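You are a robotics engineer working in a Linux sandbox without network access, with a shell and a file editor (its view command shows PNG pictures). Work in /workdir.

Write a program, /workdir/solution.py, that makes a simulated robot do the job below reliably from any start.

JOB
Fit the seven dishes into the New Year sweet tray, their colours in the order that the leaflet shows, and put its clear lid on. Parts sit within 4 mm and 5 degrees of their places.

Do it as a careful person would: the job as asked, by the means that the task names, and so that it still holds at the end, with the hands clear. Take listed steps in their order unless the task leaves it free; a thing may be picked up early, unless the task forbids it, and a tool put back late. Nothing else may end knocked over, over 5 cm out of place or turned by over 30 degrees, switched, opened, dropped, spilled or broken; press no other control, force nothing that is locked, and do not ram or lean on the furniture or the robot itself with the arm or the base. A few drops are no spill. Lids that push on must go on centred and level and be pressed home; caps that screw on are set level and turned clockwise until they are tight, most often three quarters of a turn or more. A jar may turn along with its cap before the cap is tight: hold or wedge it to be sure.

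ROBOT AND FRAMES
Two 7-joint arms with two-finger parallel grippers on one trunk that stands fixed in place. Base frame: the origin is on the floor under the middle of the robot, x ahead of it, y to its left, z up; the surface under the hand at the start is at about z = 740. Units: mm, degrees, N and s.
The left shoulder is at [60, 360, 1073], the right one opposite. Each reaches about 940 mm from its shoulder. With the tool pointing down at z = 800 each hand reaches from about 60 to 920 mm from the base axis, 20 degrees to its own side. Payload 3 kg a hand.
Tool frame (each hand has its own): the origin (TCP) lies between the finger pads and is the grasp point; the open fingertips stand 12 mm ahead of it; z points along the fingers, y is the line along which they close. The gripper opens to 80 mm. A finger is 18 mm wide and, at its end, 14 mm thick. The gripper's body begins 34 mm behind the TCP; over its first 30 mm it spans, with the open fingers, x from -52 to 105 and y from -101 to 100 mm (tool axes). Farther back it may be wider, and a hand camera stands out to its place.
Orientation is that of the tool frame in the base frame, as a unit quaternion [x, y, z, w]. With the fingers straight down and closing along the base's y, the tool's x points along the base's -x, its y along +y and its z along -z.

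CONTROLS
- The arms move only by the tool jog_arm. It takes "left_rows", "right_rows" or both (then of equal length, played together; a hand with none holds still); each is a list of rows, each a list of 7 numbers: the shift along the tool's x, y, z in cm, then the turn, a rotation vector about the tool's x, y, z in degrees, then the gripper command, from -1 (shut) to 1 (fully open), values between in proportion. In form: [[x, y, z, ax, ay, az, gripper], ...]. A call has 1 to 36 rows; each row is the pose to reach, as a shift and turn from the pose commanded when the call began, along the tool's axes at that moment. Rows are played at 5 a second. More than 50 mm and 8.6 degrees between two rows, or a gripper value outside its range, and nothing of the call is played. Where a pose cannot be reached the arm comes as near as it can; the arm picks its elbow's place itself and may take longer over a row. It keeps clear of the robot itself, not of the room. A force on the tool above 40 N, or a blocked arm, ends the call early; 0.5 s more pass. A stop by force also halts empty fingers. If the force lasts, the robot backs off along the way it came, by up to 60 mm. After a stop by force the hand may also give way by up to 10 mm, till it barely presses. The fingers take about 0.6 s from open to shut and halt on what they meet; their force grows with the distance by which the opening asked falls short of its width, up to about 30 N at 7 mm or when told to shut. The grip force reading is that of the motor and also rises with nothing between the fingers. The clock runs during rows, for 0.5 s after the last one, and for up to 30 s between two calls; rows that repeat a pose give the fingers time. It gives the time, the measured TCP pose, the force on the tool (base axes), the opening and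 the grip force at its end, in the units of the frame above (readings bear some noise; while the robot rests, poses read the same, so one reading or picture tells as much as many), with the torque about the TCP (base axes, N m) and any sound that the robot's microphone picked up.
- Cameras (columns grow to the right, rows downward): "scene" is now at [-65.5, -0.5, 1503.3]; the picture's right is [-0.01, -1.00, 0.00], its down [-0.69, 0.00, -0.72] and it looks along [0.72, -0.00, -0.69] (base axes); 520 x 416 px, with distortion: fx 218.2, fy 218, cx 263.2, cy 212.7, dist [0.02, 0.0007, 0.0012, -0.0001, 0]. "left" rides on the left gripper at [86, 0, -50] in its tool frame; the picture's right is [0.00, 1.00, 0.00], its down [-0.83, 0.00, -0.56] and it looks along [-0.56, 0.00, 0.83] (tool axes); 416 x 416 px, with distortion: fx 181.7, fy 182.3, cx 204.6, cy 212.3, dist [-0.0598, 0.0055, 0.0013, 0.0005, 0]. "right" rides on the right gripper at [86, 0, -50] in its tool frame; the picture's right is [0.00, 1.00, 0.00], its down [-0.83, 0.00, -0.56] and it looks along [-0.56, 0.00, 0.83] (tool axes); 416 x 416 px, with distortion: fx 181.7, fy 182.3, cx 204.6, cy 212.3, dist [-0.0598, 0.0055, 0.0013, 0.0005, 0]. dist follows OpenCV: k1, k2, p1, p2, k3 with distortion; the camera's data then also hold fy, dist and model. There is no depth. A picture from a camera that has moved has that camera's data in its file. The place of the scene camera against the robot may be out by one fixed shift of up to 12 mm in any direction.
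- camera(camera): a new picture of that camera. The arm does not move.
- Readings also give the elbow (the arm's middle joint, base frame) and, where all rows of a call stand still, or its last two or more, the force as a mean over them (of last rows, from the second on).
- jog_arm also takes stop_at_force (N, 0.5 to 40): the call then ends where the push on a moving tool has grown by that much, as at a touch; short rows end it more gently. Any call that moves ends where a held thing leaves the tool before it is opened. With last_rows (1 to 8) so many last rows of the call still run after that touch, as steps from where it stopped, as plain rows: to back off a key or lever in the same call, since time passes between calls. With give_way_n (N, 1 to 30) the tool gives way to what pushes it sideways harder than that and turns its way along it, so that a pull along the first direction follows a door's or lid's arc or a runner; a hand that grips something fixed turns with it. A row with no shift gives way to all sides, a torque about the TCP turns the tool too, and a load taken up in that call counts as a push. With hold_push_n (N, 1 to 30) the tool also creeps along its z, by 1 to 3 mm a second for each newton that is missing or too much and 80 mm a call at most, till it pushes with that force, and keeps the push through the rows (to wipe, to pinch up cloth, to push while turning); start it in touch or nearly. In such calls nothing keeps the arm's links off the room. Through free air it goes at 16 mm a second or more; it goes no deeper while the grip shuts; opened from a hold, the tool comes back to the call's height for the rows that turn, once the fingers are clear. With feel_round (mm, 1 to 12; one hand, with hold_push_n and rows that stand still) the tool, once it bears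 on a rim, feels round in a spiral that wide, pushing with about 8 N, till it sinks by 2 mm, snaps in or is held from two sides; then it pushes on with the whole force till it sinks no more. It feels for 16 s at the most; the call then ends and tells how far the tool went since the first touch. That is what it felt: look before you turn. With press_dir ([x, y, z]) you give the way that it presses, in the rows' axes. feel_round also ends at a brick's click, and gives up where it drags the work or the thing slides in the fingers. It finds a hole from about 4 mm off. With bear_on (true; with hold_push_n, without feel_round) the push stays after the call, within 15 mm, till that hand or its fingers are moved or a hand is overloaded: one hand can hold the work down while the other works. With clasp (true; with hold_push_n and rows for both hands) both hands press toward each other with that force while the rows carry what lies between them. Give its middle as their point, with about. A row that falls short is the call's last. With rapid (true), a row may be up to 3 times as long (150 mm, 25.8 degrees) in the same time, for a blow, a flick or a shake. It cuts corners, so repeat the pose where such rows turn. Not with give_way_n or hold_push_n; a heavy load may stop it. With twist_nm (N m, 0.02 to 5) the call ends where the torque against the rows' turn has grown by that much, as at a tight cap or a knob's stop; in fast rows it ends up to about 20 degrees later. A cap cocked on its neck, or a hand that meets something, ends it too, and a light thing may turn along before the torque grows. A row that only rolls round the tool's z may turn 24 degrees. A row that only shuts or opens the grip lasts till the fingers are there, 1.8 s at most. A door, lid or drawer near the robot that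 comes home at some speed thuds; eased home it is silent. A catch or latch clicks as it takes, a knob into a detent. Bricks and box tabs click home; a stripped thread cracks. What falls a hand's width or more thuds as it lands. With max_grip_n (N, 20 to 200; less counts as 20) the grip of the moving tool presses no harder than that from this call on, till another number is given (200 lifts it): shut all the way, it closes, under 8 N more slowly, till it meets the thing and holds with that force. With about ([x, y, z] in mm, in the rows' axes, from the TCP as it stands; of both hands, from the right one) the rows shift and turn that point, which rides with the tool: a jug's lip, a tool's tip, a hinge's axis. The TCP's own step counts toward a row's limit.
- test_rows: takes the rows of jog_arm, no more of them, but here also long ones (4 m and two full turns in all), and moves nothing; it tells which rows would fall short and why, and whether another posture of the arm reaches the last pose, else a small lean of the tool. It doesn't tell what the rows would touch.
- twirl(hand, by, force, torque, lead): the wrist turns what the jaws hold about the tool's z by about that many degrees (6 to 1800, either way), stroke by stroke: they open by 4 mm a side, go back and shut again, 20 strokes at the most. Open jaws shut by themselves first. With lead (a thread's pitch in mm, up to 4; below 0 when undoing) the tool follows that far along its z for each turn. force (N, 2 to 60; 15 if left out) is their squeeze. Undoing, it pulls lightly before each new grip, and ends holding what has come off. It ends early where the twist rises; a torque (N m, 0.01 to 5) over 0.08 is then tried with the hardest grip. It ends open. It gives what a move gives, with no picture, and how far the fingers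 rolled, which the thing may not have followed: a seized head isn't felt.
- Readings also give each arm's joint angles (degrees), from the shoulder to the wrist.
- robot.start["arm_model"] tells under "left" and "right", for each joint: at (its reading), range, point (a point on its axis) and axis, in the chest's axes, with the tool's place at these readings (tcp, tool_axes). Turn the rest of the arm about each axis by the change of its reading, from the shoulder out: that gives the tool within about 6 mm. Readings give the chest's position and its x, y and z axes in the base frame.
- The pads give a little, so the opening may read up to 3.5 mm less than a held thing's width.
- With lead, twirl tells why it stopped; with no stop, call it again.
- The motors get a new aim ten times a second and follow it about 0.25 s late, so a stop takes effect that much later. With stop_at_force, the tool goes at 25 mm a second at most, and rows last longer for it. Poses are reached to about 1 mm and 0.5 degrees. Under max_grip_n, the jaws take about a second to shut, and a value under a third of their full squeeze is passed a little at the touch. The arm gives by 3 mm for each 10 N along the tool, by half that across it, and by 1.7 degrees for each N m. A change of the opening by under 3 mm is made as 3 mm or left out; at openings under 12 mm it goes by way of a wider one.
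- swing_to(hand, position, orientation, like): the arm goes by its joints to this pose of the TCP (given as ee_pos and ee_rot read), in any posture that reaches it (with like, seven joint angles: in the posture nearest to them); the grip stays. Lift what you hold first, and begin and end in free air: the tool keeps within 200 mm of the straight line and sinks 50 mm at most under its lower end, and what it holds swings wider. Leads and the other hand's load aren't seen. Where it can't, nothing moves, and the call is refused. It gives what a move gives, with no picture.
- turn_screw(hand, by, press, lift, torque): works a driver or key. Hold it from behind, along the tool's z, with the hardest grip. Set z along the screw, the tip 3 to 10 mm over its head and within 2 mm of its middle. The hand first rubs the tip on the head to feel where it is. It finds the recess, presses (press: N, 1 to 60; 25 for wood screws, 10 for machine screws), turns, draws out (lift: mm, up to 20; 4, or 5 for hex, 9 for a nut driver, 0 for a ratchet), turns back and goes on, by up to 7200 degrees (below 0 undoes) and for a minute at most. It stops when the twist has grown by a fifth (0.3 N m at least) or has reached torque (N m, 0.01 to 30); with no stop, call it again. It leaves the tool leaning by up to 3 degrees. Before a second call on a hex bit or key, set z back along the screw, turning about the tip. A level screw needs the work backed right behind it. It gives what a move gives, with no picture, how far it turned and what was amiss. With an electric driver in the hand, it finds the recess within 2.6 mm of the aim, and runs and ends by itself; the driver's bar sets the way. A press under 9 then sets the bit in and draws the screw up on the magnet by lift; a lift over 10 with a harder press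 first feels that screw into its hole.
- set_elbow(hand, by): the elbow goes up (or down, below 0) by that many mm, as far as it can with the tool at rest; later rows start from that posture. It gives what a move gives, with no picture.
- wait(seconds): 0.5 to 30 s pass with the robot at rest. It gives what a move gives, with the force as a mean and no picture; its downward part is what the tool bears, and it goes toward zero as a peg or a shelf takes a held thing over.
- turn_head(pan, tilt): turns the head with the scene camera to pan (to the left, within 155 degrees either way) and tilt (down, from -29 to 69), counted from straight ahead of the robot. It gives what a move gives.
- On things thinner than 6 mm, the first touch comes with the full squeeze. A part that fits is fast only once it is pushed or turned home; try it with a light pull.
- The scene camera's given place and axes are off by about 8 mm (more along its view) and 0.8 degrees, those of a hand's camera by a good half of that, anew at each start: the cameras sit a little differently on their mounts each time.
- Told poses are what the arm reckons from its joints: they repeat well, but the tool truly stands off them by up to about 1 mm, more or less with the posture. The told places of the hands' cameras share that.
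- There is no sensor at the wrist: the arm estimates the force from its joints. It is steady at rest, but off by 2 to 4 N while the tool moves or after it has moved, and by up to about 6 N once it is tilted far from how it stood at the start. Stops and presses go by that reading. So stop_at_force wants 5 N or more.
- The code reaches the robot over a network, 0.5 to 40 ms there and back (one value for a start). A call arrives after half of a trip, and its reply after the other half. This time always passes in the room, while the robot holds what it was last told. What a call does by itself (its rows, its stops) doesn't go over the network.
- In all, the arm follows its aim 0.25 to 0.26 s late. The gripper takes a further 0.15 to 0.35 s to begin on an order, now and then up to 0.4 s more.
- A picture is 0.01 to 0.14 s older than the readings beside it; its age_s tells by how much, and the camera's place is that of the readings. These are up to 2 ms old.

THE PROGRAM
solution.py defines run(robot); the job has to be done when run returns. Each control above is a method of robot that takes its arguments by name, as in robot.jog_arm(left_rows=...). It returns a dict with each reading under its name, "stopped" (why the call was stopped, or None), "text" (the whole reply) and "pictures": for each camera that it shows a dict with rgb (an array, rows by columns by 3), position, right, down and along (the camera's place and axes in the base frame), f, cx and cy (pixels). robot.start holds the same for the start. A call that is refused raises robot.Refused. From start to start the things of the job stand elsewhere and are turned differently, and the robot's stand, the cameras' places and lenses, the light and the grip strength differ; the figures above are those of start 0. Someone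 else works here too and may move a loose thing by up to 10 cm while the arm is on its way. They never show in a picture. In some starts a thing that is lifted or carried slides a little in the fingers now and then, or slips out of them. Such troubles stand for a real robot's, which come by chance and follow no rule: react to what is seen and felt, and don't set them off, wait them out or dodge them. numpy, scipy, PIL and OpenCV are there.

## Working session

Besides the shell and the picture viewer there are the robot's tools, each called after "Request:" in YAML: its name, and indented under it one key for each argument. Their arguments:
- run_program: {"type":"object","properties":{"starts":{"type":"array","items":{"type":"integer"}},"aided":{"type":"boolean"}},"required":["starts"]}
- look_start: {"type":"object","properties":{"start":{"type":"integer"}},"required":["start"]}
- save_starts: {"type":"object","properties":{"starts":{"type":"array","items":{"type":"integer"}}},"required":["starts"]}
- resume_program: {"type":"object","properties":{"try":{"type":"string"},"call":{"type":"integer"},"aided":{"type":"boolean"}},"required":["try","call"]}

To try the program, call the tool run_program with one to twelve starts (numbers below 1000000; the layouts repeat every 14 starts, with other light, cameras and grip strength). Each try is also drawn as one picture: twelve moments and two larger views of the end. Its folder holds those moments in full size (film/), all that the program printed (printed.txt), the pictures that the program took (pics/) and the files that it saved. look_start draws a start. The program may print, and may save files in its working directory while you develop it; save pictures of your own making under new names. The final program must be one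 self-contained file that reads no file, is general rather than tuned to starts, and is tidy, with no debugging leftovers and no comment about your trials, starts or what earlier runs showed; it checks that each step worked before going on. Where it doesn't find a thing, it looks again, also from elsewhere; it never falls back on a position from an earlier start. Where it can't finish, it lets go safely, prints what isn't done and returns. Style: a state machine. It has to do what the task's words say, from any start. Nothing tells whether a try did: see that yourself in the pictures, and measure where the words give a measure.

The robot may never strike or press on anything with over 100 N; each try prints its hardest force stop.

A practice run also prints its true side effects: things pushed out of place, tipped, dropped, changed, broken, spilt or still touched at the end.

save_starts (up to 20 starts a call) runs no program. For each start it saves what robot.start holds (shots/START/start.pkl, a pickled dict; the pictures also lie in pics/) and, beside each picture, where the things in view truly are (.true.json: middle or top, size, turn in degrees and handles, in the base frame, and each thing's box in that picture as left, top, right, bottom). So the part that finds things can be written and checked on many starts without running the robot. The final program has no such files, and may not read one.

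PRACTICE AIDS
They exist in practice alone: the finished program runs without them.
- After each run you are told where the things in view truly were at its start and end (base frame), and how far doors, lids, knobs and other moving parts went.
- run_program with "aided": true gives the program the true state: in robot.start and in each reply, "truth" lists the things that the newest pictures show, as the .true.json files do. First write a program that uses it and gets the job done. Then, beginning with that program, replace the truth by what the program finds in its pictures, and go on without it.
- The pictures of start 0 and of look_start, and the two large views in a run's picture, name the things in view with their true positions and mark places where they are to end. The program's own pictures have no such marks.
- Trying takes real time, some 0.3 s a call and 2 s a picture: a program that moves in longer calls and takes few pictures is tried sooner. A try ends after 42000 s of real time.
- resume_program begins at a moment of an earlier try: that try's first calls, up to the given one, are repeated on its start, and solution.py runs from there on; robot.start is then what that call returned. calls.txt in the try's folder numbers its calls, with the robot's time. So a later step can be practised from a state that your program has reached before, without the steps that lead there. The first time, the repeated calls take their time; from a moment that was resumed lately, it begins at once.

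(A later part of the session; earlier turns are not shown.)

```bash
cd /workdir && cat src/3_planning.py src/5_hand.py
```

```text
# ------------------------------------------------------------------ what an arm can do
SHOULDERS = {"left": np.array([60.0, 360.0, 1073.0]), "right": np.array([60.0, -360.0, 1073.0])}
MIDDLE_ROLL = {"left": 125.0, "right": -125.0}
ARM_LENGTH, WRIST_BEHIND, WRIST_ASIDE = 719.3, 207.0, 88.0
LEAST_REACH, MOST_ROLL, ROW_TURN = 10.0, 160.0, 7.0
EASY_STRAIN, REGRIP_COST = 1.0, 1.5
CAMERA_IN_TOOL = np.array([86.0, 0.0, -50.0])
LOOK_HEIGHT = 70.0                  # of the hand over its grip
SAFE_HEIGHT = TABLE + 100.0         # at which the empty hand travels


def tool_pose(position, yaw, tilt):
    """Fingers down and tilted toward yaw. The camera is on that side, and rises with the tilt."""
    return level(*position, yaw) @ screw([0, 0, 0, 0, -tilt, 0]) @ screw([0, 0, 0, 180, 0, 0])


def viewing_pose(point, distance, yaw, tilt):
    """The pose of a tool whose camera has the point that far before it."""
    turned = tool_pose(np.zeros(3), yaw, tilt)
    seen = CAMERA_IN_TOOL + distance * np.array([-0.35, 0.0, 0.937])
    return level(*(point - placed(turned, seen))) @ turned


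def views_round(side, point):
    """Viewing poses on four sides of a point, at different distances."""
    facing = bearing(point - SHOULDERS[side]) + MIDDLE_ROLL[side]
    for distance, roll, tilt in ((200, 50, 10), (170, 135, 20), (150, -45, 10), (140, -125, 10)):
        pose = viewing_pose(point, distance, facing - roll * np.sign(MIDDLE_ROLL[side]), tilt)
        yield raised(pose, max(0.0, SAFE_HEIGHT - pose[2, 3]))


def spare_reach(side, tools):
    """How much farther the arm could stretch at these poses."""
    fingers = tools[..., :3, 2]
    wrist = tools[..., :3, 3] - WRIST_BEHIND * fingers - SHOULDERS[side]
    along = (wrist * fingers).sum(-1)
    across = np.sqrt(np.maximum((wrist * wrist).sum(-1) - along ** 2, 0.0))
    return ARM_LENGTH - np.hypot(across - WRIST_ASIDE, along)


def wrist_roll(side, tools):
    """How far the wrist is rolled from the middle of its range at these poses."""
    return wrap(yaw_of(tools) - bearing(tools[..., :3, 3] - SHOULDERS[side]) - MIDDLE_ROLL[side])


def blend(side, start, end, shares):
    """Poses at these shares of the straight way, turning the way that the wrist allows."""
    ends, shares = np.array([start, end]), np.asarray(shares, float)[:, None]
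    yaws = bearing(ends[:, :3, 3] - SHOULDERS[side]) + MIDDLE_ROLL[side] + wrist_roll(side, ends)
    leans = Rotation.from_euler("z", -yaws[:, None], degrees=True) * Rotation.from_matrix(ends[:, :3, :3])
    poses = np.tile(np.eye(4), (len(shares), 1, 1))
    poses[:, :3, 3] = start[:3, 3] + shares * (end[:3, 3] - start[:3, 3])
    poses[:, :3, :3] = (Rotation.from_euler("z", yaws[0] + shares * (yaws[1] - yaws[0]), degrees=True)
                        * Slerp([0, 1], leans)(shares[:, 0])).as_matrix()
    return poses


def stretch(side, start, end, step):
    """Poses after start up to end, no more than a step and a small turn apart."""
    angle = 8 * turn_between(start, blend(side, start, end, [1 / 8])[0])
    count = int(max(np.linalg.norm(end[:3, 3] - start[:3, 3]) / step, angle / ROW_TURN)) + 1
    return blend(side, start, end, np.arange(1, count + 1) / count)


def gripper_points(opening):
    """Points on the leading faces of the fingers, the gripper's body and the wrist."""
    fingers = [(x, side * (opening / 2 + y), z) for x in (-9, 0, 9) for side in (-1, 1)
               for y, z in ((0, 12), (7, 12), (14, 12), (27, -22))]
    body = [(x, y, -34) for x in (-52, -26, 0, 35, 70, 105) for y in range(-100, 101, 20)]
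    return np.vstack([fingers, body, circle(70, -110, 8), circle(120, -WRIST_BEHIND, 8)])


class Obstacles:
    """A map of how high things stand on the table."""
    CELL, CORNER, MARGIN = 2.0, np.array([200.0, -900.0]), 3.0

    def __init__(self, solids):
        self.heights = np.full((600, 900), TABLE, np.float32)
        for solid in sorted(solids, key=lambda each: each[:, 2].max()):
            cells = np.int32(np.round((convex_hull(solid) - self.CORNER) / self.CELL))
            cv2.fillConvexPoly(self.heights, cells[:, ::-1], float(solid[:, 2].max()))
        size = 2 * int(round(self.MARGIN / self.CELL)) + 1
        self.heights = cv2.dilate(self.heights, cv2.getStructuringElement(cv2.MORPH_ELLIPSE, (size, size)))

    def under(self, points):
        cells = np.round((points[..., :2] - self.CORNER) / self.CELL).astype(int)
        cells = np.clip(cells, 0, np.array(self.heights.shape) - 1)
        return self.heights[cells[..., 0], cells[..., 1]]

    def clearance(self, poses, points):
        """For each pose, how far the lowest of its points stays over what is below it."""
        spread = placed(poses, points)
        return (spread[..., 2] - self.under(spread)).min(-1)


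def penalty(spare):
    """Near 0 where there is much to spare, infinite where something is lacking."""
    return np.where(spare >= 0, np.exp(-abs(spare)), np.inf)


def arm_strain(side, tools):
    """How awkward these poses are for the arm."""
    return (penalty((spare_reach(side, tools) - LEAST_REACH) / 12.0)
            + penalty((MOST_ROLL - abs(wrist_roll(side, tools))) / 15.0))


def crowding(tools, obstacles, opening):
    """How near the gripper comes to other things at these poses."""
    return penalty((obstacles.clearance(tools, gripper_points(opening)) - 2.0) / 4.0)


def strain(side, tools, obstacles, opening):
    costs = arm_strain(side, tools)
    reached = np.isfinite(costs)
    costs[reached] += crowding(tools[reached], obstacles, opening)
    return costs


def ways(side, start, end, obstacles, points, step):
    """Yields ways through free air for a tool with these points, the straighter ones first.

    Each way has one bend, and does its turning before, at or after that bend.
    """
    first, last = start[:3, 3], end[:3, 3]
    offsets = sorted(itertools.product(range(-150, 151, 50), repeat=2), key=lambda each: np.hypot(*each))
    bends = [(first + last) / 2 + [x, y, 0.0] for x, y in offsets]
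    before, halfway, after = blend(side, start, end, (0.0, 0.5, 1.0))
    turnings = ([halfway], [before], [after], [before, after])
    reach = min(LEAST_REACH, spare_reach(side, start)) - 3.0
    roll = max(MOST_ROLL, abs(wrist_roll(side, start))) + 3.0
    if spare_reach(side, end) < reach or abs(wrist_roll(side, end)) > roll:
        return
    for rise, bend, turning in itertools.product((0.0, 30.0), bends[:1] + [first, last] + bends[1:], turnings):
        stops = [level(*(bend - turned[:3, 3])) @ turned for turned in turning]
        stops = [raised(stop, rise) for stop in [start] + stops + [end]] if rise else stops
        poses = np.vstack([stretch(side, *pair, step) for pair in itertools.pairwise([start] + stops + [end])])
        if (spare_reach(side, poses).min() > reach and abs(wrist_roll(side, poses)).max() < roll
                and obstacles.clearance(poses, points).min() > 4.0):
            yield poses


# ------------------------------------------------------------------ grips
@dataclass(eq=False)
class Handling:
    """The ways to hold a part."""
    grips: np.ndarray       # poses of the tool in the part's frame
    costs: np.ndarray
    opening: float          # of the fingers before and after the grip
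    widths: tuple           # the least and the most that the fingers read with the part between them
    slack: float            # by how much a touch may stop the fingers short of the grip
    carried_at: float       # the height of its foot on the way


def wall(shape, index, distance=None):
    """A point on one of a dish's walls, by default its middle, and the wall's direction."""
    start, end = shape.corners[index], shape.corners[(index + 1) % len(shape.corners)]
    point = (start + end) / 2 if distance is None else start + unit(end - start) * distance
    return point, bearing(end - start)


def pinches(walls, lowest, tilts):
    """Grips on upright walls with the fingertips no lower than that, and their costs.

    The fingers may tilt along a wall: that adds to the reach and lets the camera look down.
    """
    grips, costs = [], []
    for (point, direction), flip, tilt in itertools.product(walls, (0, 180), tilts):
        tips = np.r_[point, lowest + 9.0 * np.sin(np.radians(tilt))]
        grips.append(tool_pose(tips, direction + flip, tilt) @ level(z=-12.0))
        costs.append(((tilt - 17.0) / 25.0) ** 2)
    return np.array(grips), np.array(costs)


def dish_handling(walls):
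    tilts = (0, 10, 15, 20, 25, 30)
    grips, costs = pinches(walls, SWEETS_HEIGHT + 1.5, tilts)
    return Handling(grips, costs, 20.0, (1.2, 5.0), 4.0, TABLE + 53.0)


HANDLING = {
    SECTOR: dish_handling([wall(SECTOR, 0, 17), wall(SECTOR, 0, 27), wall(SECTOR, 2), wall(SECTOR, 3),
                           wall(SECTOR, 5, 26), wall(SECTOR, 5, 36), wall(SECTOR, 6)]),
    HEXAGON: dish_handling([wall(HEXAGON, index) for index in range(6)]),
    TRAY: Handling(*pinches([(heading(angle)[:2] * TRAY_WALL_MIDDLE, angle + 90.0)
                             for angle in np.arange(0.0, 360.0, 60.0)], TRAY_FLOOR + 4.0, (0, 10)),
                   24.0, (3.0, 9.0), 3.0, TABLE),
    LID: Handling(*pinches([((0.0, 0.0), angle) for angle in np.arange(0.0, 180.0, 15.0)],
                           LID_PLATE + 2.5, (5, 10, 15, 20, 25)), 44.0, (15.0, 25.0), 9.0, TABLE + 58.0),
}


# ------------------------------------------------------------------ transfers
@dataclass
class Transfer:
    """One move of a part by one hand."""
    side: str
    grip: np.ndarray
    goal: np.ndarray
    final: bool             # False if the part is only set down to be gripped anew
    cost: float


def grip_strains(poses, handling, obstacles):
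    """For each hand, the strain of each grip on a part at each of these poses."""
    tools = poses[:, None] @ handling.grips
    return {side: strain(side, tools, obstacles, handling.opening) for side in SHOULDERS}


def cheapest(costs, handling, goals, final):
    """The best transfer, from each hand's costs for each goal and grip."""
    side = min(costs, key=lambda each: costs[each].min())
    goal, grip = np.unravel_index(costs[side].argmin(), costs[side].shape)
    return Transfer(side, handling.grips[grip], goals[goal], final, costs[side][goal, grip])


def onward_costs(spots, goals, handling, obstacles):
    """For a part set down at each of these spots, the cost of taking it on to one of the goals."""
    taking, setting = (grip_strains(poses, handling, obstacles) for poses in (spots, goals))
    costs = [(taking[side] + setting[side].min(0) + handling.costs).min(1) for side in SHOULDERS]
    return np.min(costs, 0) + np.linalg.norm(spots[:, :2, 3] - goals[0, :2, 3], axis=1) / 500.0


def likeness(grips, grip):
    """1 for the grips that are the same as that one, less for those elsewhere or turned otherwise."""
    near = np.linalg.norm(grips[:, :3, 3] - grip[:3, 3], axis=1) < 15.0
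    return near * (0.5 + 0.5 * np.exp(-np.linalg.norm(grips[:, :3, :3] - grip[:3, :3], axis=(1, 2))))


def plan_transfer(pose, goals, handling, obstacles, spots, failed):
    """The best way to one of the goals, or to a free spot from where another grip gets there."""
    doubts = sum(likeness(handling.grips, grip) for grip in failed)
    taking = {side: costs + handling.costs + doubts
              for side, costs in grip_strains(pose[None], handling, obstacles).items()}
    turning = abs(wrap(yaw_of(goals) - yaw_of(pose)))[:, None] / 500.0
    best = cheapest({side: taking[side] + costs + turning
                     for side, costs in grip_strains(goals, handling, obstacles).items()},
                    handling, goals, True)
    if best.cost > REGRIP_COST and len(spots):
        onward = onward_costs(spots, goals, handling, obstacles)[:, None] + REGRIP_COST
        staged = cheapest({side: taking[side] + costs + onward
                           for side, costs in grip_strains(spots, handling, obstacles).items()},
                          handling, spots, False)
        best = min(best, staged, key=lambda transfer: transfer.cost)
    return best if np.isfinite(best.cost) else None
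# ------------------------------------------------------------------ the hands
FULLY_OPEN = 80.0
ROWS_A_CALL = 20
TOUCH_FORCE = 6.0
PLAIN_POSTURE, MOST_TWIST = [0.0, 10.0, 0.0, 110.0, 0.0, 60.0, 0.0], 50.0
TRAVEL_STEP, CARRY_STEP, NEARING_STEP, TOUCH_STEP = 40.0, 25.0, 4.0, 1.0     # mm a row


class Hand:
    """One arm with its gripper and its camera."""

    def __init__(self, robot, side):
        self.robot, self.side = robot, side
        self.mount, self.calibrated = np.zeros(6), False
        self.asked = FULLY_OPEN
        self._read(robot.start)

    def _read(self, reply):
        self.pose = level(*reply[f"{self.side}_ee_pos"])
        self.pose[:3, :3] = Rotation.from_quat(reply[f"{self.side}_ee_rot"]).as_matrix()
        self.opening = reply[f"{self.side}_width"]
        self.joints = reply[f"{self.side}_joint angles"]

    def _jog(self, poses, **options):
        steps = inverse(self.pose) @ poses
        turns = Rotation.from_matrix(steps[:, :3, :3]).as_rotvec(degrees=True)
        command = np.full(len(steps), 2.0 * self.asked / FULLY_OPEN - 1.0)
        rows = np.column_stack([steps[:, :3, 3] / 10.0, turns, command]).tolist()
        reply = self.robot.jog_arm(**{f"{self.side}_rows": rows}, **options)
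        self._read(reply)
        return not reply["stopped"]

    def at(self, pose, distance=5.0, turn=1.5):
        return (np.linalg.norm(self.pose[:3, 3] - pose[:3, 3]) < distance
                and turn_between(self.pose, pose) < turn)

    def follow(self, poses, **options):
        """Goes through these poses, and tells whether the tool came to the last without a stop."""
        for first in range(0, len(poses), ROWS_A_CALL):
            piece = poses[first:first + ROWS_A_CALL]
            if not self._jog(np.vstack([piece, piece[-1:]]), **options) or not self.at(piece[-1]):
                return False
        return True

    def move(self, pose, step, **options):
        return self.follow(stretch(self.side, self.pose, pose, step), **options)

    def feel_to(self, pose, step):
        """Goes straight to the pose, but stops at a touch."""
        return self.move(pose, step, stop_at_force=TOUCH_FORCE)

    def press_down(self, force):
        down = self.pose[:3, :3].T @ -UP
        self._jog(np.array([self.pose] * 15), hold_push_n=force, press_dir=down.tolist())

    def untwist(self):
        """Swings the arm into its plain posture, if the shoulder has wound up against the upper arm."""
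        if abs(self.joints[2]) > MOST_TWIST:
            orientation = Rotation.from_matrix(self.pose[:3, :3]).as_quat()
            with contextlib.suppress(self.robot.Refused):
                self._read(self.robot.swing_to(hand=self.side, position=self.pose[:3, 3].tolist(),
                                               orientation=orientation.tolist(), like=PLAIN_POSTURE))

    def set_fingers(self, opening):
        self.asked = opening
        self._jog(np.array([self.pose] * 4))

    def picture(self):
        data = self.robot.camera(camera=self.side)["pictures"][self.side]
        return Picture(data, self.pose, self.opening, self.mount)
```

```bash
cd /workdir && cat src/4_scene.py
```

```text
# ------------------------------------------------------------------ the things on the table
@dataclass(eq=False)
class Part:
    name: str
    shape: object
    pose: np.ndarray
    seat: np.ndarray = None         # its place in the tray's frame
    colour: np.ndarray = None
    seated: bool = False
    tries: int = 0
    failed_grips: tuple = ()

    def solids(self, pose=None):
        return [placed(self.pose if pose is None else pose, solid) for solid in self.shape.solids]

    def turned_nearest(self, pose, yaw):
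        """Of the poses that look the same as this one, the one nearest to that yaw."""
        turn = yaw - yaw_of(pose)
        return pose @ level(yaw=turn - wrap(turn, self.shape.period))


SLOT_NAMES = ("right", "far right", "far left", "left", "near left", "near right")


def leaflet_solids(leaflet):
    """The leaflet with its stand, as a flight of steps."""
    steps = np.linspace(0.0, LEAFLET_LENGTH, 20)
    half = LEAFLET_WIDTH / 2 + 10.0
    return [placed(leaflet, np.array([(x, y, z) for x in (-half, half) for y in (front - 12.0, 200.0)]))
            for _, front, z in placed(SHEET, steps[:, None] * [0, 1, 0])]


class Survey:
    """Gathers pictures until they show all the things of the job."""

    def __init__(self):
        self.pictures, self.sightings, self.trays, self.knobs, self.leaflets = [], [], [], [], []

    def add(self, picture):
        self.pictures.append(picture)
        self.sightings += find_dishes(picture)
        self.trays.append(find_tray(picture))
        self.knobs += filter(None, (fit_knob(picture, spot) for spot in golden_spots(picture)))
        self.leaflets.append(find_leaflet(picture))

    def scene(self):
        """The scene, or None and the name of what is missing."""
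        tray, leaflet = best_of(self.trays), best_of(self.leaflets)
        if tray is None or leaflet is None:
            return None, "the tray" if tray is None else "the leaflet"

        def free(pose, radius):
            return (apart(pose, tray.pose) > TRAY_RADIUS + radius
                    and (inverse(leaflet.pose) @ pose)[1, 3] < 30.0)

        found = distinct([each for each in self.sightings if free(each.pose, 20.0)])
        hexagons = [each for each in found if each.shape is HEXAGON]
        sectors = [each for each in found if each.shape is SECTOR]
        colours = leaflet_colours(self.pictures[[fit is leaflet for fit in self.leaflets].index(True)],
                                  leaflet.pose)
        if any(colour is None for colour in colours):
            return None, "the leaflet's view from above"
        if not hexagons or len(sectors) < 6:
            return None, "a dish"
        gaps = np.array([[colour_gap(colour, each.colour) - 20.0 * each.quality for each in sectors]
                         for colour in colours])
        slots, chosen = linear_sum_assignment(gaps)
        if gaps[slots, chosen].max() > 15.0:
            return None, "a dish of the leaflet's colours"
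        dishes = [Part("the middle dish", HEXAGON, hexagons[0].pose, level(z=TRAY_FLOOR), hexagons[0].colour)]
        dishes += [Part(f"the {SLOT_NAMES[slot]} dish", SECTOR, sectors[index].pose,
                        level(yaw=60.0 * slot) @ level(SLOT_RADIUS, 0.0, TRAY_FLOOR), sectors[index].colour)
                   for slot, index in zip(slots, chosen)]
        knob = best_of(fit for fit in self.knobs if free(fit.pose, LID_RADIUS - 20.0)
                       and all(apart(fit.pose, dish.pose) > LID_RADIUS for dish in dishes))
        if knob is None:
            return None, "the lid"
        return Scene(tray.pose, dishes, knob.pose, leaflet.pose), None


class Scene:
    """Where the things were last seen."""

    def __init__(self, tray, dishes, lid, leaflet):
        self.tray = Part("the tray", TRAY, tray)
        self.tray.pose = flattened(self.tray.turned_nearest(tray, yaw_of(leaflet)), TABLE)
        self.dishes, self.leaflet = dishes, leaflet
        self.lid = Part("the lid", LID, flattened(lid, TABLE), level(z=LID_SEAT))
        for dish in dishes:
            dish.pose = flattened(dish.pose, TABLE)
        self.tray_start = self.tray.pose
        self.known_table = convex_hull(np.vstack(self.solids()))

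    def solids(self, without=()):
        return [solid for part in (self.tray, self.lid, *self.dishes) if part not in without
                for solid in part.solids()]

    def obstacles(self, *without):
        return Obstacles(self.solids(without) + leaflet_solids(self.leaflet))

    def seated_dishes(self):
        return [dish for dish in self.dishes if dish.seated]

    def waiting(self):
        return [part for part in (*self.dishes, self.lid) if not part.seated]

    def places(self, part):
        """The poses in which the part sits in its place."""
        seat = self.tray.pose @ part.seat
        return np.array([seat @ level(yaw=yaw) for yaw in np.arange(0.0, 360.0, part.shape.period)])

    def in_place(self, part, pose):
        seat = self.tray.pose @ part.seat
        turn = 0.0 if part is self.lid else wrap(yaw_of(pose) - yaw_of(seat), part.shape.period)
        return (apart(pose, seat) < 3.2 and abs(pose[2, 3] - seat[2, 3]) < 3.5
                and abs(turn) < 4.0 and tilt_of(pose) < 3.5)

    def free_spots(self, part):
        """Poses in which the part can be set down on the table with room about it."""
        radius = np.linalg.norm(part.shape.solids[0][:, :2], axis=1).max()
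        spots = np.array([level(x, y, TABLE) for x in range(500, 900, 25) for y in range(-450, 451, 25)])
        spots = spots[depth_inside(self.known_table, spots[:, :3, 3]) > 0.8 * radius]
        disc = np.vstack([circle(share * (radius + 10.0), 1.0, 24) for share in (0.1, 0.4, 0.7, 1.0)])
        spots = spots[self.obstacles(part).clearance(spots, disc) > 0]
        turns = np.array([level(yaw=yaw) for yaw in np.arange(0.0, part.shape.period, 30.0)])
        return (spots[:, None] @ turns).reshape(-1, 4, 4)

    def move_tray(self, pose):
        for dish in self.seated_dishes():
            dish.pose = pose @ inverse(self.tray.pose) @ dish.pose
        self.tray.pose = pose

    # -------------------------------------------------------------- seeing things again
    def fit_tray(self, picture, guess, covered):
        """Fits the tray together with the dishes that sit in it."""
        seats = [(dish, inverse(self.tray.pose) @ dish.pose) for dish in self.seated_dishes()]
        hidden = picture.cover([solid for dish, seat in seats for solid in dish.solids(guess @ seat)])

        def outline(eye):
            rows = tray_outline(eye)
            rows = rows[picture.shows(picture.project(placed(guess, rows[:, :3])), hidden)]
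            return np.vstack([rows] + [moved_outline(dish.shape.outline, seat)(eye) for dish, seat in seats])

        return fit_outline(picture, outline, guess, (6, 6, 1.5, 0.1, 0.1, 4), covered)

    def see_tray(self, picture, covered=None):
        """Finds the tray again, and tells whether the picture shows it."""
        fit = self.fit_tray(picture, self.tray.pose, covered)
        if fit.support < 0.75:
            found = find_tray(picture, covered)
            guesses = [found.pose] if found else []
            for sighting in find_dishes(picture, covered, TRAY_FLOOR) if self.seated_dishes() else []:
                guesses += [sighting.pose @ inverse(dish.seat) for dish in self.seated_dishes()
                            if dish.shape is sighting.shape and colour_gap(dish.colour, sighting.colour) < 15]
            guesses = [flattened(self.tray.turned_nearest(guess, yaw_of(self.tray.pose)), TABLE)
                       for guess in guesses]
            fit = max([fit] + [self.fit_tray(picture, guess, covered) for guess in guesses],
                      key=lambda each: each.support)
        if fit.support < 0.5 or fit.match.share_in_view < 0.2:
            return False
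        self.move_tray(flattened(fit.pose, TABLE))
        return True

    def whose(self, shape, pose, colour):
        """The dish that is meant by such a sighting, or None."""
        def gap(dish):
            return colour_gap(dish.colour, colour) + min(apart(dish.pose, pose), 50.0) / 5.0

        if colour is None or saturation(colour) < 0.08:
            return None
        dish = min((dish for dish in self.dishes if dish.shape is shape), key=gap)
        return dish if gap(dish) < 30.0 else None

    def see_dish(self, dish, picture):
        """Finds a dish wherever it lies, and notes the other loose ones that stand in view."""
        def best_fit(guesses):
            fits = [fit_loose(picture, dish.shape, guess) for guess in guesses]
            return best_of(fit for fit in fits if fit.match.share_in_view > 0.5 and fit.support > 0.6
                           and dish.solids(fit.pose)[0][:, 2].min() > TABLE - 8.0
                           and dish is self.whose(dish.shape, fit.pose, dish.shape.colour(picture, fit.pose)))

        guesses = [dish.pose]
        for sighting in find_dishes(picture)[::-1]:
            owner = self.whose(sighting.shape, sighting.pose, sighting.colour)
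            if owner is dish:
                guesses.append(sighting.pose)
            elif owner and not owner.seated and sighting.quality > 0.6:
                owner.pose = flattened(owner.turned_nearest(sighting.pose, yaw_of(owner.pose)), TABLE)
        fit = best_fit(guesses)
        if fit is None or fit.support < 0.85:
            fit = best_of([fit, best_fit(aslant_guesses(picture, dish.shape, dish.colour))])
        if fit is None:
            return False
        dish.pose = dish.turned_nearest(fit.pose, yaw_of(dish.pose))
        if tilt_of(dish.pose) < 5.0 and dish.pose[2, 3] < TABLE + 5.0:
            dish.pose = flattened(dish.pose @ level(z=RIM_HEIGHT), TABLE)
        return True

    def see_lid(self, picture):
        pose = find_lid(picture, self.lid.pose)
        if pose is not None:
            self.lid.pose = pose
        return pose is not None

    def locate(self, part, picture):
        """Finds a part again and notes whether it sits in its place; False if it isn't in view."""
        if part is self.tray:
            return self.see_tray(picture)
        part.seated = False
        if not (self.see_lid(picture) if part is self.lid else self.see_dish(part, picture)):
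            return False
        if apart(part.pose, self.tray.pose) < TRAY_RADIUS + 50.0:
            seen = self.see_tray(picture, None if part is self.lid else picture.cover(part.solids()))
            part.seated = seen and self.in_place(part, part.pose)
        return True

    def carrying_way(self, side, part, grip, start, end, step):
        """A way for a hand that holds the part, over bare table where it can in case of a slip."""
        obstacles = self.obstacles(part)
        load = part.shape.solids[0]
        points = np.vstack([gripper_points(0.0), placed(inverse(grip), np.vstack([load, load * [0.5, 0.5, 1.0]]))])
        around = np.vstack([load + 10.0 * unit(load * [1.0, 1.0, 0.0]), load / 2])

        def risk(way):
            poses = way @ inverse(grip)
            over_things = (obstacles.under(placed(poses, around)) > TABLE).any(1)
            near_edge = depth_inside(self.known_table, poses[:, :3, 3]) < 25.0
            return (1.0 + 5.0 * over_things + 10.0 * near_edge).sum()

        return min(itertools.islice(ways(side, start, end, obstacles, points, step), 150), key=risk, default=None)

    # -------------------------------------------------------------- bringing the tray within reach
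    def filling_strain(self, trays):
        """For each of these poses of the tray, the strain of the most awkward dish yet to go in."""
        solids = self.tray.solids() + [solid for dish in self.seated_dishes() for solid in dish.solids()]
        worst = np.zeros(len(trays))
        for dish in self.dishes:
            if not dish.seated:
                handling = HANDLING[dish.shape]
                tools = dish.seat @ handling.grips
                costs = handling.costs + crowding(self.tray.pose @ tools, Obstacles(solids), handling.opening)
                worst = np.maximum(worst, np.min([(arm_strain(side, trays[:, None] @ tools) + costs).min(1)
                                                  for side in SHOULDERS], 0))
                solids += dish.solids(self.tray.pose @ dish.seat)
        return worst

    def plan_draw(self):
        """A short slide of the tray that brings its far compartments within reach, if they aren't."""
        now = self.filling_strain(self.tray.pose[None])[0]
        if now < EASY_STRAIN:
            return None
        x, y, _ = self.tray_start[:3, 3]
        goals = np.array([level(x + dx, y + dy, TABLE, yaw_of(self.tray_start) + turn)
                          for dx, dy in itertools.product(range(-40, 41, 10), repeat=2)
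                          for turn in range(-20, 21, 5) if np.hypot(dx, dy) < 43])
        around = self.obstacles(self.tray, *self.seated_dishes())
        ways = np.array([[level(*place) for place in np.linspace(self.tray.pose[:3, 3], goal[:3, 3], 5)[1:]]
                         for goal in goals])
        goals = goals[around.clearance(ways, circle(TRAY_RADIUS + 4.0, 1.0, 90)).min(1) > 0]
        if not len(goals):
            return None
        handling, obstacles = HANDLING[TRAY], self.obstacles(self.tray)
        taking = grip_strains(self.tray.pose[None], handling, obstacles)
        filling = self.filling_strain(goals)
        turning = abs(wrap(yaw_of(goals) - yaw_of(self.tray.pose))) / 50.0
        later = np.where(filling < now - 0.2, 4.0 * filling + turning, np.inf)[:, None]
        best = cheapest({side: taking[side] + costs + later + handling.costs
                         for side, costs in grip_strains(goals, handling, around).items()},
                        handling, goals, False)
        return best if np.isfinite(best.cost) else None
```

```bash
cd /workdir && cat src/6_job.py; cat dev/trace.py
```

```text
# ------------------------------------------------------------------ the job
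RESTING = {"left": tool_pose((600.0, 520.0, 980.0), 180.0, 0.0),
           "right": tool_pose((600.0, -520.0, 980.0), 180.0, 0.0)}
VIEWPOINTS = [(side, tool_pose((x, y, z), 180.0 + yaw, tilt)) for side, x, y, z, yaw, tilt in (
    ("left", 700, 300, 980, 0, 10), ("left", 760, 180, 980, 0, 0),
    ("right", 700, -300, 980, 0, 10), ("right", 740, -80, 980, 0, 10), ("right", 780, -80, 980, 0, -20),
    ("right", 780, -360, 930, 0, 0), ("right", 620, -150, 930, 0, 10), ("right", 780, -220, 950, 20, -20),
    ("left", 620, 120, 930, 0, 10), ("left", 790, 280, 930, 0, -10), ("left", 770, 90, 960, 0, -20),
    ("left", 640, 380, 950, -90, 10), ("right", 640, -400, 950, 90, 10))]
FIRST_VIEWS = 5
UNSEEN_TABLE = Obstacles([np.array([(x, y, TABLE + height) for x in (front, 1390.0) for y in (-890.0, 890.0)])
                          for front, height in ((400.0, LID_HEIGHT), (910.0, LEAFLET_LENGTH))])
MOST_TRIES, MOST_DRAWS, MOST_LOOKS = 15, 4, 5
PRESS_FORCE, SEAT_SLACK = 15.0, 3.5
SHIFTS = np.vstack([heading(np.array([0.0, 120.0, 240.0, 60.0, 180.0, 300.0])) * radius for radius in (1.7, 3.2)])


class Failure(Exception):
    """The job can't go on."""


class Job:
    """The state machine. Each state is a method that returns the next state, or None at the end."""

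    def __init__(self, robot):
        self.hands = {side: Hand(robot, side) for side in SHOULDERS}
        self.hand = self.scene = self.part = self.transfer = None
        self.holding = self.inspection_due = False
        self.looks = 0

    def run(self):
        state = self.calibrate
        while state is not None:
            try:
                state = state()
            except Exception as trouble:
                print(f"Stopped: {trouble}")
                state = self.give_up if state != self.give_up else None

    @property
    def handling(self):
        return HANDLING[self.part.shape]

    # -------------------------------------------------------------- moving about
    def obstacles(self):
        return self.scene.obstacles() if self.scene else UNSEEN_TABLE

    def use(self, side):
        """Makes this the working hand, once the other one is out of the way."""
        if self.hand is not self.hands[side]:
            self.hand = self.hands["left" if side == "right" else "right"]
            self.rest()
            self.hand = self.hands[side]

    def rest(self):
        if not self.travel(RESTING[self.hand.side]):
            raise Failure(f"the {self.hand.side} hand can't get out of the way")
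        self.hand.untwist()

    def travel(self, pose, opening=None):
        """Takes the empty hand to a pose in free air, and tells whether it got there."""
        hand = self.hand
        for _ in range(2):
            if hand.pose[2, 3] < SAFE_HEIGHT - 5.0:
                hand.move(raised(hand.pose, SAFE_HEIGHT - hand.pose[2, 3]), CARRY_STEP)
            hand.asked = opening or hand.asked
            way = next(ways(hand.side, hand.pose, pose, self.obstacles(), gripper_points(hand.asked),
                            TRAVEL_STEP), None)
            if way is not None and hand.follow(way):
                return True
        return False

    def view(self, point, distance):
        """A picture of a point on the table from above, by the hand that gets there best, or None."""
        poses = np.array([viewing_pose(point, distance, yaw, tilt)
                          for yaw in range(0, 360, 20) for tilt in (0, 10, 20, 30)])
        costs = {side: strain(side, poses, self.obstacles(), FULLY_OPEN) + 0.3 * (side != self.hand.side)
                 for side in SHOULDERS}
        side = min(costs, key=lambda each: costs[each].min())
        if np.isinf(costs[side].min()):
            return None
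        self.use(side)
        return self.hand.picture() if self.travel(poses[costs[side].argmin()], FULLY_OPEN) else None

    # -------------------------------------------------------------- states: getting to know the scene
    def calibrate(self):
        """Finds how a hand's camera sits on its mount, from views all round a dish."""
        waiting = [side for side in ("right", "left") if not self.hands[side].calibrated]
        if not waiting:
            return self.survey
        side = waiting[0]
        self.use(side)
        for pose in (pose for own, pose in VIEWPOINTS if own == side):
            sightings = find_dishes(self.hand.picture()) if self.travel(pose, FULLY_OPEN) else []
            sightings.sort(key=lambda each: np.linalg.norm(each.pose[:3, 3] - SHOULDERS[side]))
            for sighting in [each for each in sightings if each.quality > 0.55][:2]:
                calibration = Calibration(sighting.shape, flattened(sighting.pose, TABLE))
                for view in views_round(side, sighting.pose[:3, 3] + UP * DISH_HEIGHT):
                    if self.travel(view):
                        calibration.add(self.hand.picture())
                if calibration.agrees():
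                    self.hand.mount, self.hand.calibrated = calibration.mount, True
                    return self.calibrate
        raise Failure(f"can't calibrate the {side} camera")

    def survey(self):
        """Looks over the table from more and more places, until all the things are found."""
        survey, missing = Survey(), "anything"
        for count, (side, pose) in enumerate(VIEWPOINTS, 1):
            self.use(side)
            if self.travel(pose, FULLY_OPEN):
                survey.add(self.hand.picture())
            if count >= FIRST_VIEWS:
                self.scene, missing = survey.scene()
                if self.scene:
                    return self.choose
        raise Failure(f"can't find {missing}")

    def search(self):
        """Looks for the part from above where it was last seen, and then all over the table."""
        self.hand.set_fingers(FULLY_OPEN)
        for distance in (200.0, 270.0):
            picture = self.view(self.part.pose[:3, 3] + UP * DISH_HEIGHT, distance)
            if picture and self.scene.locate(self.part, picture):
                return self.choose
        for side, pose in sorted(VIEWPOINTS, key=lambda each: each[0] != self.hand.side):
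            self.use(side)
            if self.travel(pose, FULLY_OPEN) and self.scene.locate(self.part, self.hand.picture()):
                return self.choose
        raise Failure(f"can't find {self.part.name}")

    def inspect(self):
        """Looks at the tray from above, and at the place and the colour of each dish in it."""
        scene = self.scene
        picture = self.view(scene.tray.pose[:3, 3] + UP * DISH_HEIGHT, 180.0)
        if not picture or not scene.locate(scene.tray, picture):
            self.part = scene.tray
            self.count_try()
            return self.search
        for dish in scene.seated_dishes():
            scene.locate(dish, picture)
        self.inspection_due = False
        return self.choose

    # -------------------------------------------------------------- states: taking a part
    def choose(self):
        """Plans the next move, in the order of the leaflet's steps."""
        scene = self.scene
        if self.inspection_due:
            return self.inspect
        if not scene.waiting():
            return self.finish
        self.part = scene.tray
        self.transfer = scene.plan_draw() if scene.tray.tries < MOST_DRAWS else None
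        if self.transfer is None:
            self.part = part = scene.waiting()[0]
            self.transfer = plan_transfer(part.pose, scene.places(part), self.handling,
                                          scene.obstacles(part), scene.free_spots(part), part.failed_grips)
        if self.transfer is None:
            raise Failure(f"no grip takes {self.part.name} to its place")
        self.count_try()
        self.use(self.transfer.side)
        return self.approach

    def count_try(self):
        self.part.tries += 1
        if self.part.tries > MOST_TRIES:
            raise Failure(f"too many tries with {self.part.name}")

    def approach(self):
        """Looks at the part from just above the grip."""
        part, handling, expected = self.part, self.handling, self.part.pose
        if not self.travel(raised(expected @ self.transfer.grip, LOOK_HEIGHT), handling.opening):
            part.failed_grips += (self.transfer.grip,)
            self.rest()
            return self.choose
        if not self.scene.locate(part, self.hand.picture()):
            part.failed_grips += (self.transfer.grip,)
            return self.search
        tool = (part.pose @ self.transfer.grip)[None]
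        possible = np.isfinite(strain(self.hand.side, tool, self.scene.obstacles(part), handling.opening)[0])
        unmoved = apart(part.pose, expected) < 12.0 and turn_between(part.pose, expected) < 8.0
        return self.grip if possible and unmoved and not part.seated else self.choose

    def grip(self):
        """Sinks the open fingers over the wall or the knob, and shuts them."""
        hand, part, grip = self.hand, self.part, self.transfer.grip
        hand.move(part.pose @ raised(grip, 30.0), CARRY_STEP)
        hand.feel_to(part.pose @ grip, NEARING_STEP)
        self.inspection_due = self.scene.waiting() == [part, self.scene.lid]
        if hand.at(part.pose @ grip, self.handling.slack):
            hand.set_fingers(0.0)
            self.holding = self.still_held()
        if not self.holding:
            part.failed_grips += (grip,)
            return self.let_go
        return self.draw if part is self.scene.tray else self.lift

    def still_held(self):
        least, most = self.handling.widths
        return least < self.hand.opening < most

    def follow_load(self):
        """Notes where the hand has taken the part."""
        pose = self.hand.pose @ inverse(self.transfer.grip)
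        if self.part is self.scene.tray:
            self.scene.move_tray(flattened(pose, TABLE))
        else:
            self.part.pose = pose

    def draw(self):
        """Slides the tray over the table."""
        self.hand.move(self.transfer.goal @ self.transfer.grip, NEARING_STEP / 2, stop_at_force=20.0)
        self.follow_load()
        return self.let_go

    def lift(self):
        lowest = self.part.solids()[0][:, 2].min()
        self.hand.move(raised(self.hand.pose, max(20.0, self.handling.carried_at - lowest)), 12.0)
        self.looks = 0
        return self.carry

    # -------------------------------------------------------------- states: putting it in its place
    def carry(self):
        """Takes the part to just above its goal."""
        hand, part, transfer = self.hand, self.part, self.transfer
        if self.still_held():
            above = flattened(transfer.goal, self.handling.carried_at) @ transfer.grip
            way = self.scene.carrying_way(hand.side, part, transfer.grip, hand.pose, above, CARRY_STEP)
            if way is not None:
                hand.follow(way)
        self.follow_load()
        if not self.still_held():
            return self.let_go
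        return self.align

    def align(self):
        """Sees in one picture how the part hangs in the fingers and where the tray stands."""
        hand, part, transfer = self.hand, self.part, self.transfer
        self.looks += 1
        if self.looks == MOST_LOOKS:
            return self.put_aside
        if self.looks > 2 * MOST_LOOKS:
            raise Failure(f"can't set {part.name} down")
        picture = hand.picture()
        held = fit_held(picture, part.shape, part.pose)
        if held is not None:
            part.pose, transfer.grip = held, inverse(held) @ hand.pose
        else:
            hand.set_fingers(0.0)
            if not self.still_held():
                return self.let_go
        if transfer.final:
            if not self.scene.see_tray(picture, picture.cover(part.solids()) if part is not self.scene.lid else None):
                self.inspection_due = True
                return self.put_aside
            places = self.scene.places(part)
            transfer.goal = places[abs(wrap(yaw_of(places) - yaw_of(transfer.goal))).argmin()]
        if np.isinf(arm_strain(hand.side, transfer.goal @ transfer.grip)):
            return self.put_aside
        above = flattened(transfer.goal, self.handling.carried_at) @ transfer.grip
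        return self.lower if hand.at(above, 4.0, 3.0) else self.carry

    def lower(self):
        """Sets the part down by feel."""
        hand, transfer = self.hand, self.transfer
        home = transfer.goal @ transfer.grip
        hand.move(raised(home, hand.pose[2, 3] - home[2, 3]), NEARING_STEP)
        if hand.feel_to(raised(home, 18.0 if transfer.final else 6.0), NEARING_STEP):
            hand.feel_to(raised(home, -2.0), TOUCH_STEP)
        return self.seat

    def seat(self):
        """Checks by the height of the touch that the part went home, and feels about if it didn't."""
        hand, transfer = self.hand, self.transfer
        home = transfer.goal @ transfer.grip

        def lacking():
            return hand.pose[2, 3] - home[2, 3] if self.still_held() else 0.0

        for shift in SHIFTS if transfer.final else []:
            if not SEAT_SLACK < lacking() < TRAY_HEIGHT - TRAY_FLOOR + SEAT_SLACK:
                break
            clear = raised(home, lacking() + 4.0)
            hand.follow(np.array([raised(hand.pose, 4.0), level(*shift) @ clear]))
            hand.feel_to(level(*shift) @ raised(home, -2.0), TOUCH_STEP)
        if self.part is self.scene.lid and transfer.final and self.still_held() and lacking() < 2 * SEAT_SLACK:
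            hand.press_down(PRESS_FORCE)
        self.follow_load()
        if lacking() < SEAT_SLACK:
            return self.let_go
        hand.move(raised(hand.pose, self.handling.carried_at - self.part.pose[2, 3]), 12.0)
        return self.carry

    def put_aside(self):
        """Takes the part to a free spot on the table, where the hand can grip it anew."""
        hand, part, transfer = self.hand, self.part, self.transfer
        spots = self.scene.free_spots(part)
        if not len(spots):
            raise Failure(f"no room to set {part.name} down")
        costs = (strain(hand.side, spots @ transfer.grip, self.scene.obstacles(part), HANDLING[part.shape].opening)
                 + np.linalg.norm(spots[:, :2, 3] - part.pose[:2, 3], axis=1) / 200.0)
        transfer.goal, transfer.final = spots[costs.argmin()], False
        return self.carry

    def let_go(self):
        hand = self.hand
        hand.set_fingers(self.handling.opening)
        self.holding = False
        hand.move(raised(hand.pose, 20.0), NEARING_STEP)
        hand.move(raised(hand.pose, LOOK_HEIGHT - 20.0), CARRY_STEP)
        return self.check

    def check(self):
        """Looks where the part has come to lie."""
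        return self.choose if self.scene.locate(self.part, self.hand.picture()) else self.search

    # -------------------------------------------------------------- states: the end
    def finish(self):
        self.rest()
        print("The seven dishes sit in the tray in the leaflet's order, and the lid is on.")

    def give_up(self):
        """Tells what isn't done, sets down what is held and takes the hand away."""
        waiting = [part.name for part in self.scene.waiting()] if self.scene else ["the dishes", "the lid"]
        print(f"Not in place: {', '.join(waiting)}.")
        if self.holding:
            self.hand.feel_to(raised(self.hand.pose, TABLE - self.part.pose[2, 3] - 2.0), 2 * TOUCH_STEP)
            self.let_go()
        self.rest()


def run(robot):
    Job(robot).run()


# ================= development trace (not part of the final program)
import pickle as _pk, time as _tm, traceback as _tb, builtins as _bi
_STRESS=@STRESS@
_LOG=[]; _TR={}; _J=[None]; _OUT=open('trace.txt','w'); _N=dict(drop=0,forced=0,retry=0,feel=0,swing=0,search=0,aside=0,nogrip=0)
np.set_printoptions(suppress=True,linewidth=220,precision=1)
def _p(*a): _bi.print(*a,file=_OUT,flush=True)
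def _f(P): return '(%.1f %.1f %.1f y%.1f t%.1f)'%(*P[:3,3],yaw_of(P),tilt_of(P))
_NAME={'the middle dish':'tamarind dish','the right dish':'melon seed dish','the far right dish':'candied ginger dish','the far left dish':'sweet potato dish','the left dish':'candied kumquat dish','the near left dish':'winter melon dish','the near right dish':'candied coconut dish','the tray':'lacquer sweet tray','the lid':'clear tray lid'}
def _truth(p):
    t=_TR.get(_NAME[p.name])
    return ' TRUE %s y%s t%s z%s'%(t['centre'][:2],t['yaw'],t['tilt'],t['foot_top_z'][0]) if t else ''
class _Robot:
    def __init__(s,r): s.r=r; s.start=r.start; s.Refused=r.Refused; s.n=0; s.cut=None; s.rng=np.random.default_rng(int(abs(r.start['left_ee_pos'][0])*10)+@SEED@); s.forced={}
    def jog_arm(s,**kw):
        side='left' if 'left_rows' in kw else 'right'; rows=kw[side+'_rows']; forced=False
        if s.cut is not None:
            if s.cut<len(rows)-1:
                k=s.cut; g=-0.2 if _J[0].part.name=='the lid' else -0.7
                rows=rows[:k+1]+[rows[min(k+1,len(rows)-1)][:6]+[g]]*5+[rows[min(k+1,len(rows)-1)]]*5
                kw={side+'_rows':rows}; s.cut=None; forced=True; _N['forced']+=1
            else: s.cut-=len(rows)-1
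        r=s.r.jog_arm(**kw); s.n+=1; s.last=r
        if forced: r['stopped']='FORCED DROP'
        elif 'left the tool' in (r['stopped'] or ''): _N['drop']+=1
        if r['stopped'] or 'hold_push_n' in kw or 'short' in r['text']:
            _p('     #%d jog'%s.n,len(rows),r[side+'_ee_pos'],'F',r[side+'_ft_force'],'w',r[side+'_width'],(r['stopped'] or '')[:75], ' '.join(l for l in r['text'].split('\n') if 'short' in l)[:160])
        return r
    def swing_to(s,**kw):
        a=s.last[kw['hand']+'_joint angles']; s.n+=1; _N['swing']+=1
        try: r=s.r.swing_to(**kw)
        except s.Refused as e: _p('     swing refused',a,e); raise
        _p('     #%d swing'%s.n,a,r[kw['hand']+'_joint angles'],r['stopped']); return r
    def camera(s,**kw):
        r=s.r.camera(**kw); s.n+=1
        for t in r.get('truth',[]) or []: _TR[t['name']]=t
        return r
def _picture(s):
    data=s.robot.camera(camera=s.side)['pictures'][s.side]; j=_J[0]
    _LOG.append(dict(n=s.robot.n,state=j.now,side=s.side,data=data,tool=s.pose,opening=s.opening,mount=s.mount,truth=dict(_TR),
        part=j.part and j.part.name,poses=j.scene and {p.name:(p.pose,p.seated,p.seat,p.colour) for p in j.scene.dishes+[j.scene.tray,j.scene.lid]},leaflet=j.scene and j.scene.leaflet))
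    return Picture(data,s.pose,s.opening,s.mount)
Hand.picture=_picture
_cw=Scene.carrying_way
def _carrying_way(s,side,part,*a):
    w=_cw(s,side,part,*a); r=_J[0].hand.robot
    if w is None: _p('     NO WAY')
    elif len(w)>5 and r.forced.get(part.name,0)<_STRESS[1] and r.rng.random()<_STRESS[0]:
        r.forced[part.name]=r.forced.get(part.name,0)+1
        r.cut=int(len(w)-1-r.rng.integers(0,min(len(w),_STRESS[2])))
    return w
Scene.carrying_way=_carrying_way
def _wrap(name):
    f=getattr(Job,name)
    def g(s):
        s.now=name; n0=s.hands['left'].robot.n; t0=_tm.process_time()
        try: nxt=f(s)
        except Exception: _p(_tb.format_exc()[-700:]); raise
        r=s.hands['left'].robot; x=''; r.cut=None; nn=nxt and nxt.__name__
        if name=='survey': x='\n'+'\n'.join('   %s %s %s%s'%(p.name,_f(p.pose),'' if p.colour is None else 'h%.0f s%.2f'%(hue(p.colour),saturation(p.colour)),_truth(p)) for p in s.scene.dishes+[s.scene.tray,s.scene.lid])
        elif name=='calibrate': x=str(s.hand.mount.round(2).tolist())
        elif name=='inspect': x=' '.join(('' if p.seated else 'NOT')+_f(inverse(s.scene.tray.pose@p.seat)@p.pose) for p in s.scene.dishes)
        elif name=='choose' and nn=='approach':
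            t=s.transfer; x='%s %s %s tilt %.0f m%.0f/%.0f roll %.0f/%.0f cost %.1f goal %s'%(s.part.name,t.side,'final' if t.final else 'STAGE',tilt_of(t.grip),spare_reach(t.side,s.part.pose@t.grip),spare_reach(t.side,t.goal@t.grip),wrist_roll(t.side,s.part.pose@t.grip),wrist_roll(t.side,t.goal@t.grip),t.cost,_f(t.goal))
        elif name in('approach','check','search','align','seat'):
            x=_f(s.part.pose)+(_truth(s.part) if name!='seat' else '')+(' J%s'%np.array(s.hand.joints).round().astype(int).tolist() if name in('approach','seat') else '')
            if name in('check','align') and s.part.seat is not None and s.transfer.final: x+=' tray'+_f(s.scene.tray.pose)+_truth(s.scene.tray)+' rel'+_f(inverse(s.scene.tray.pose@s.part.seat)@s.part.pose)+(' SEATED' if s.part.seated else '')
        elif name in('grip','carry'): x='w%.1f'%s.hand.opening
        _N['retry']+=(name,nn)==('seat','carry'); _N['feel']+=(r.n-n0)//2 if name=='seat' and s.part.name!='the lid' else 0; _N['search']+=name=='search'; _N['aside']+=name=='put_aside'; _N['nogrip']+=(name,nn)==('grip','let_go')
        if name not in('lift','let_go','lower') and (name,nn) not in(('grip','lift'),('carry','align')): _p('#%d %s>%s'%(r.n,name,nn),x,'[%.1fs]'%(_tm.process_time()-t0) if _tm.process_time()-t0>4 else '')
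        return nxt
    g.__name__=name; setattr(Job,name,g)
for _n in 'survey calibrate search inspect choose approach grip draw lift carry align lower seat put_aside let_go check finish give_up nudge'.split():
    if hasattr(Job,_n): _wrap(_n)
_fh=fit_held
def fit_held(p,shape,guess):
    P=_fh(p,shape,guess)
    if P is None: _p('     held: NOT SEEN')
    else:
        D=inverse(p.tool)@P@inverse(guess)@p.tool; _p('     held: slip',D[:3,3],Rotation.from_matrix(D[:3,:3]).as_rotvec(degrees=True),'sup %.2f'%fit_outline(p,getattr(shape,'lifted_outline',knob_outline),P,PINCHED,frame=p.tool).support)
    return P
_init=Job.__init__
def _ini(s,r): _init(s,r); _J[0]=s
Job.__init__=_ini
_run=run
def run(robot):
    R=_Robot(robot)
    try: _run(R)
    finally: _pk.dump(_LOG,open('log.pkl','wb'))
    R.camera(camera='scene'); x=''
    if _TR:
        t=_TR['lacquer sweet tray']; T=level(*t['centre'][:2],TABLE,t['yaw']); ok=True; worst=[0,0]
        for i,n in enumerate(_NAME.values()):
            if i==7: continue
            d=_TR[n]; seat=T if i in(0,8) else T@level(yaw=60*(i-1))@level(64)
            e=np.hypot(*(d['centre'][:2]-seat[:2,3])); a=0 if i==8 else abs(wrap(d['yaw']-yaw_of(seat),60 if i==0 else 360))
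            ok&=e<4 and a<5 and d['tilt']<5 and abs(d['foot_top_z'][0]-749)<3; worst=np.maximum(worst,[e,a])
        x='RESULT %s worst %s'%('OK' if ok else 'FAILED',worst)
    print(x,_N,'cpu %.0f'%_tm.process_time()); _p(x,_N)
```

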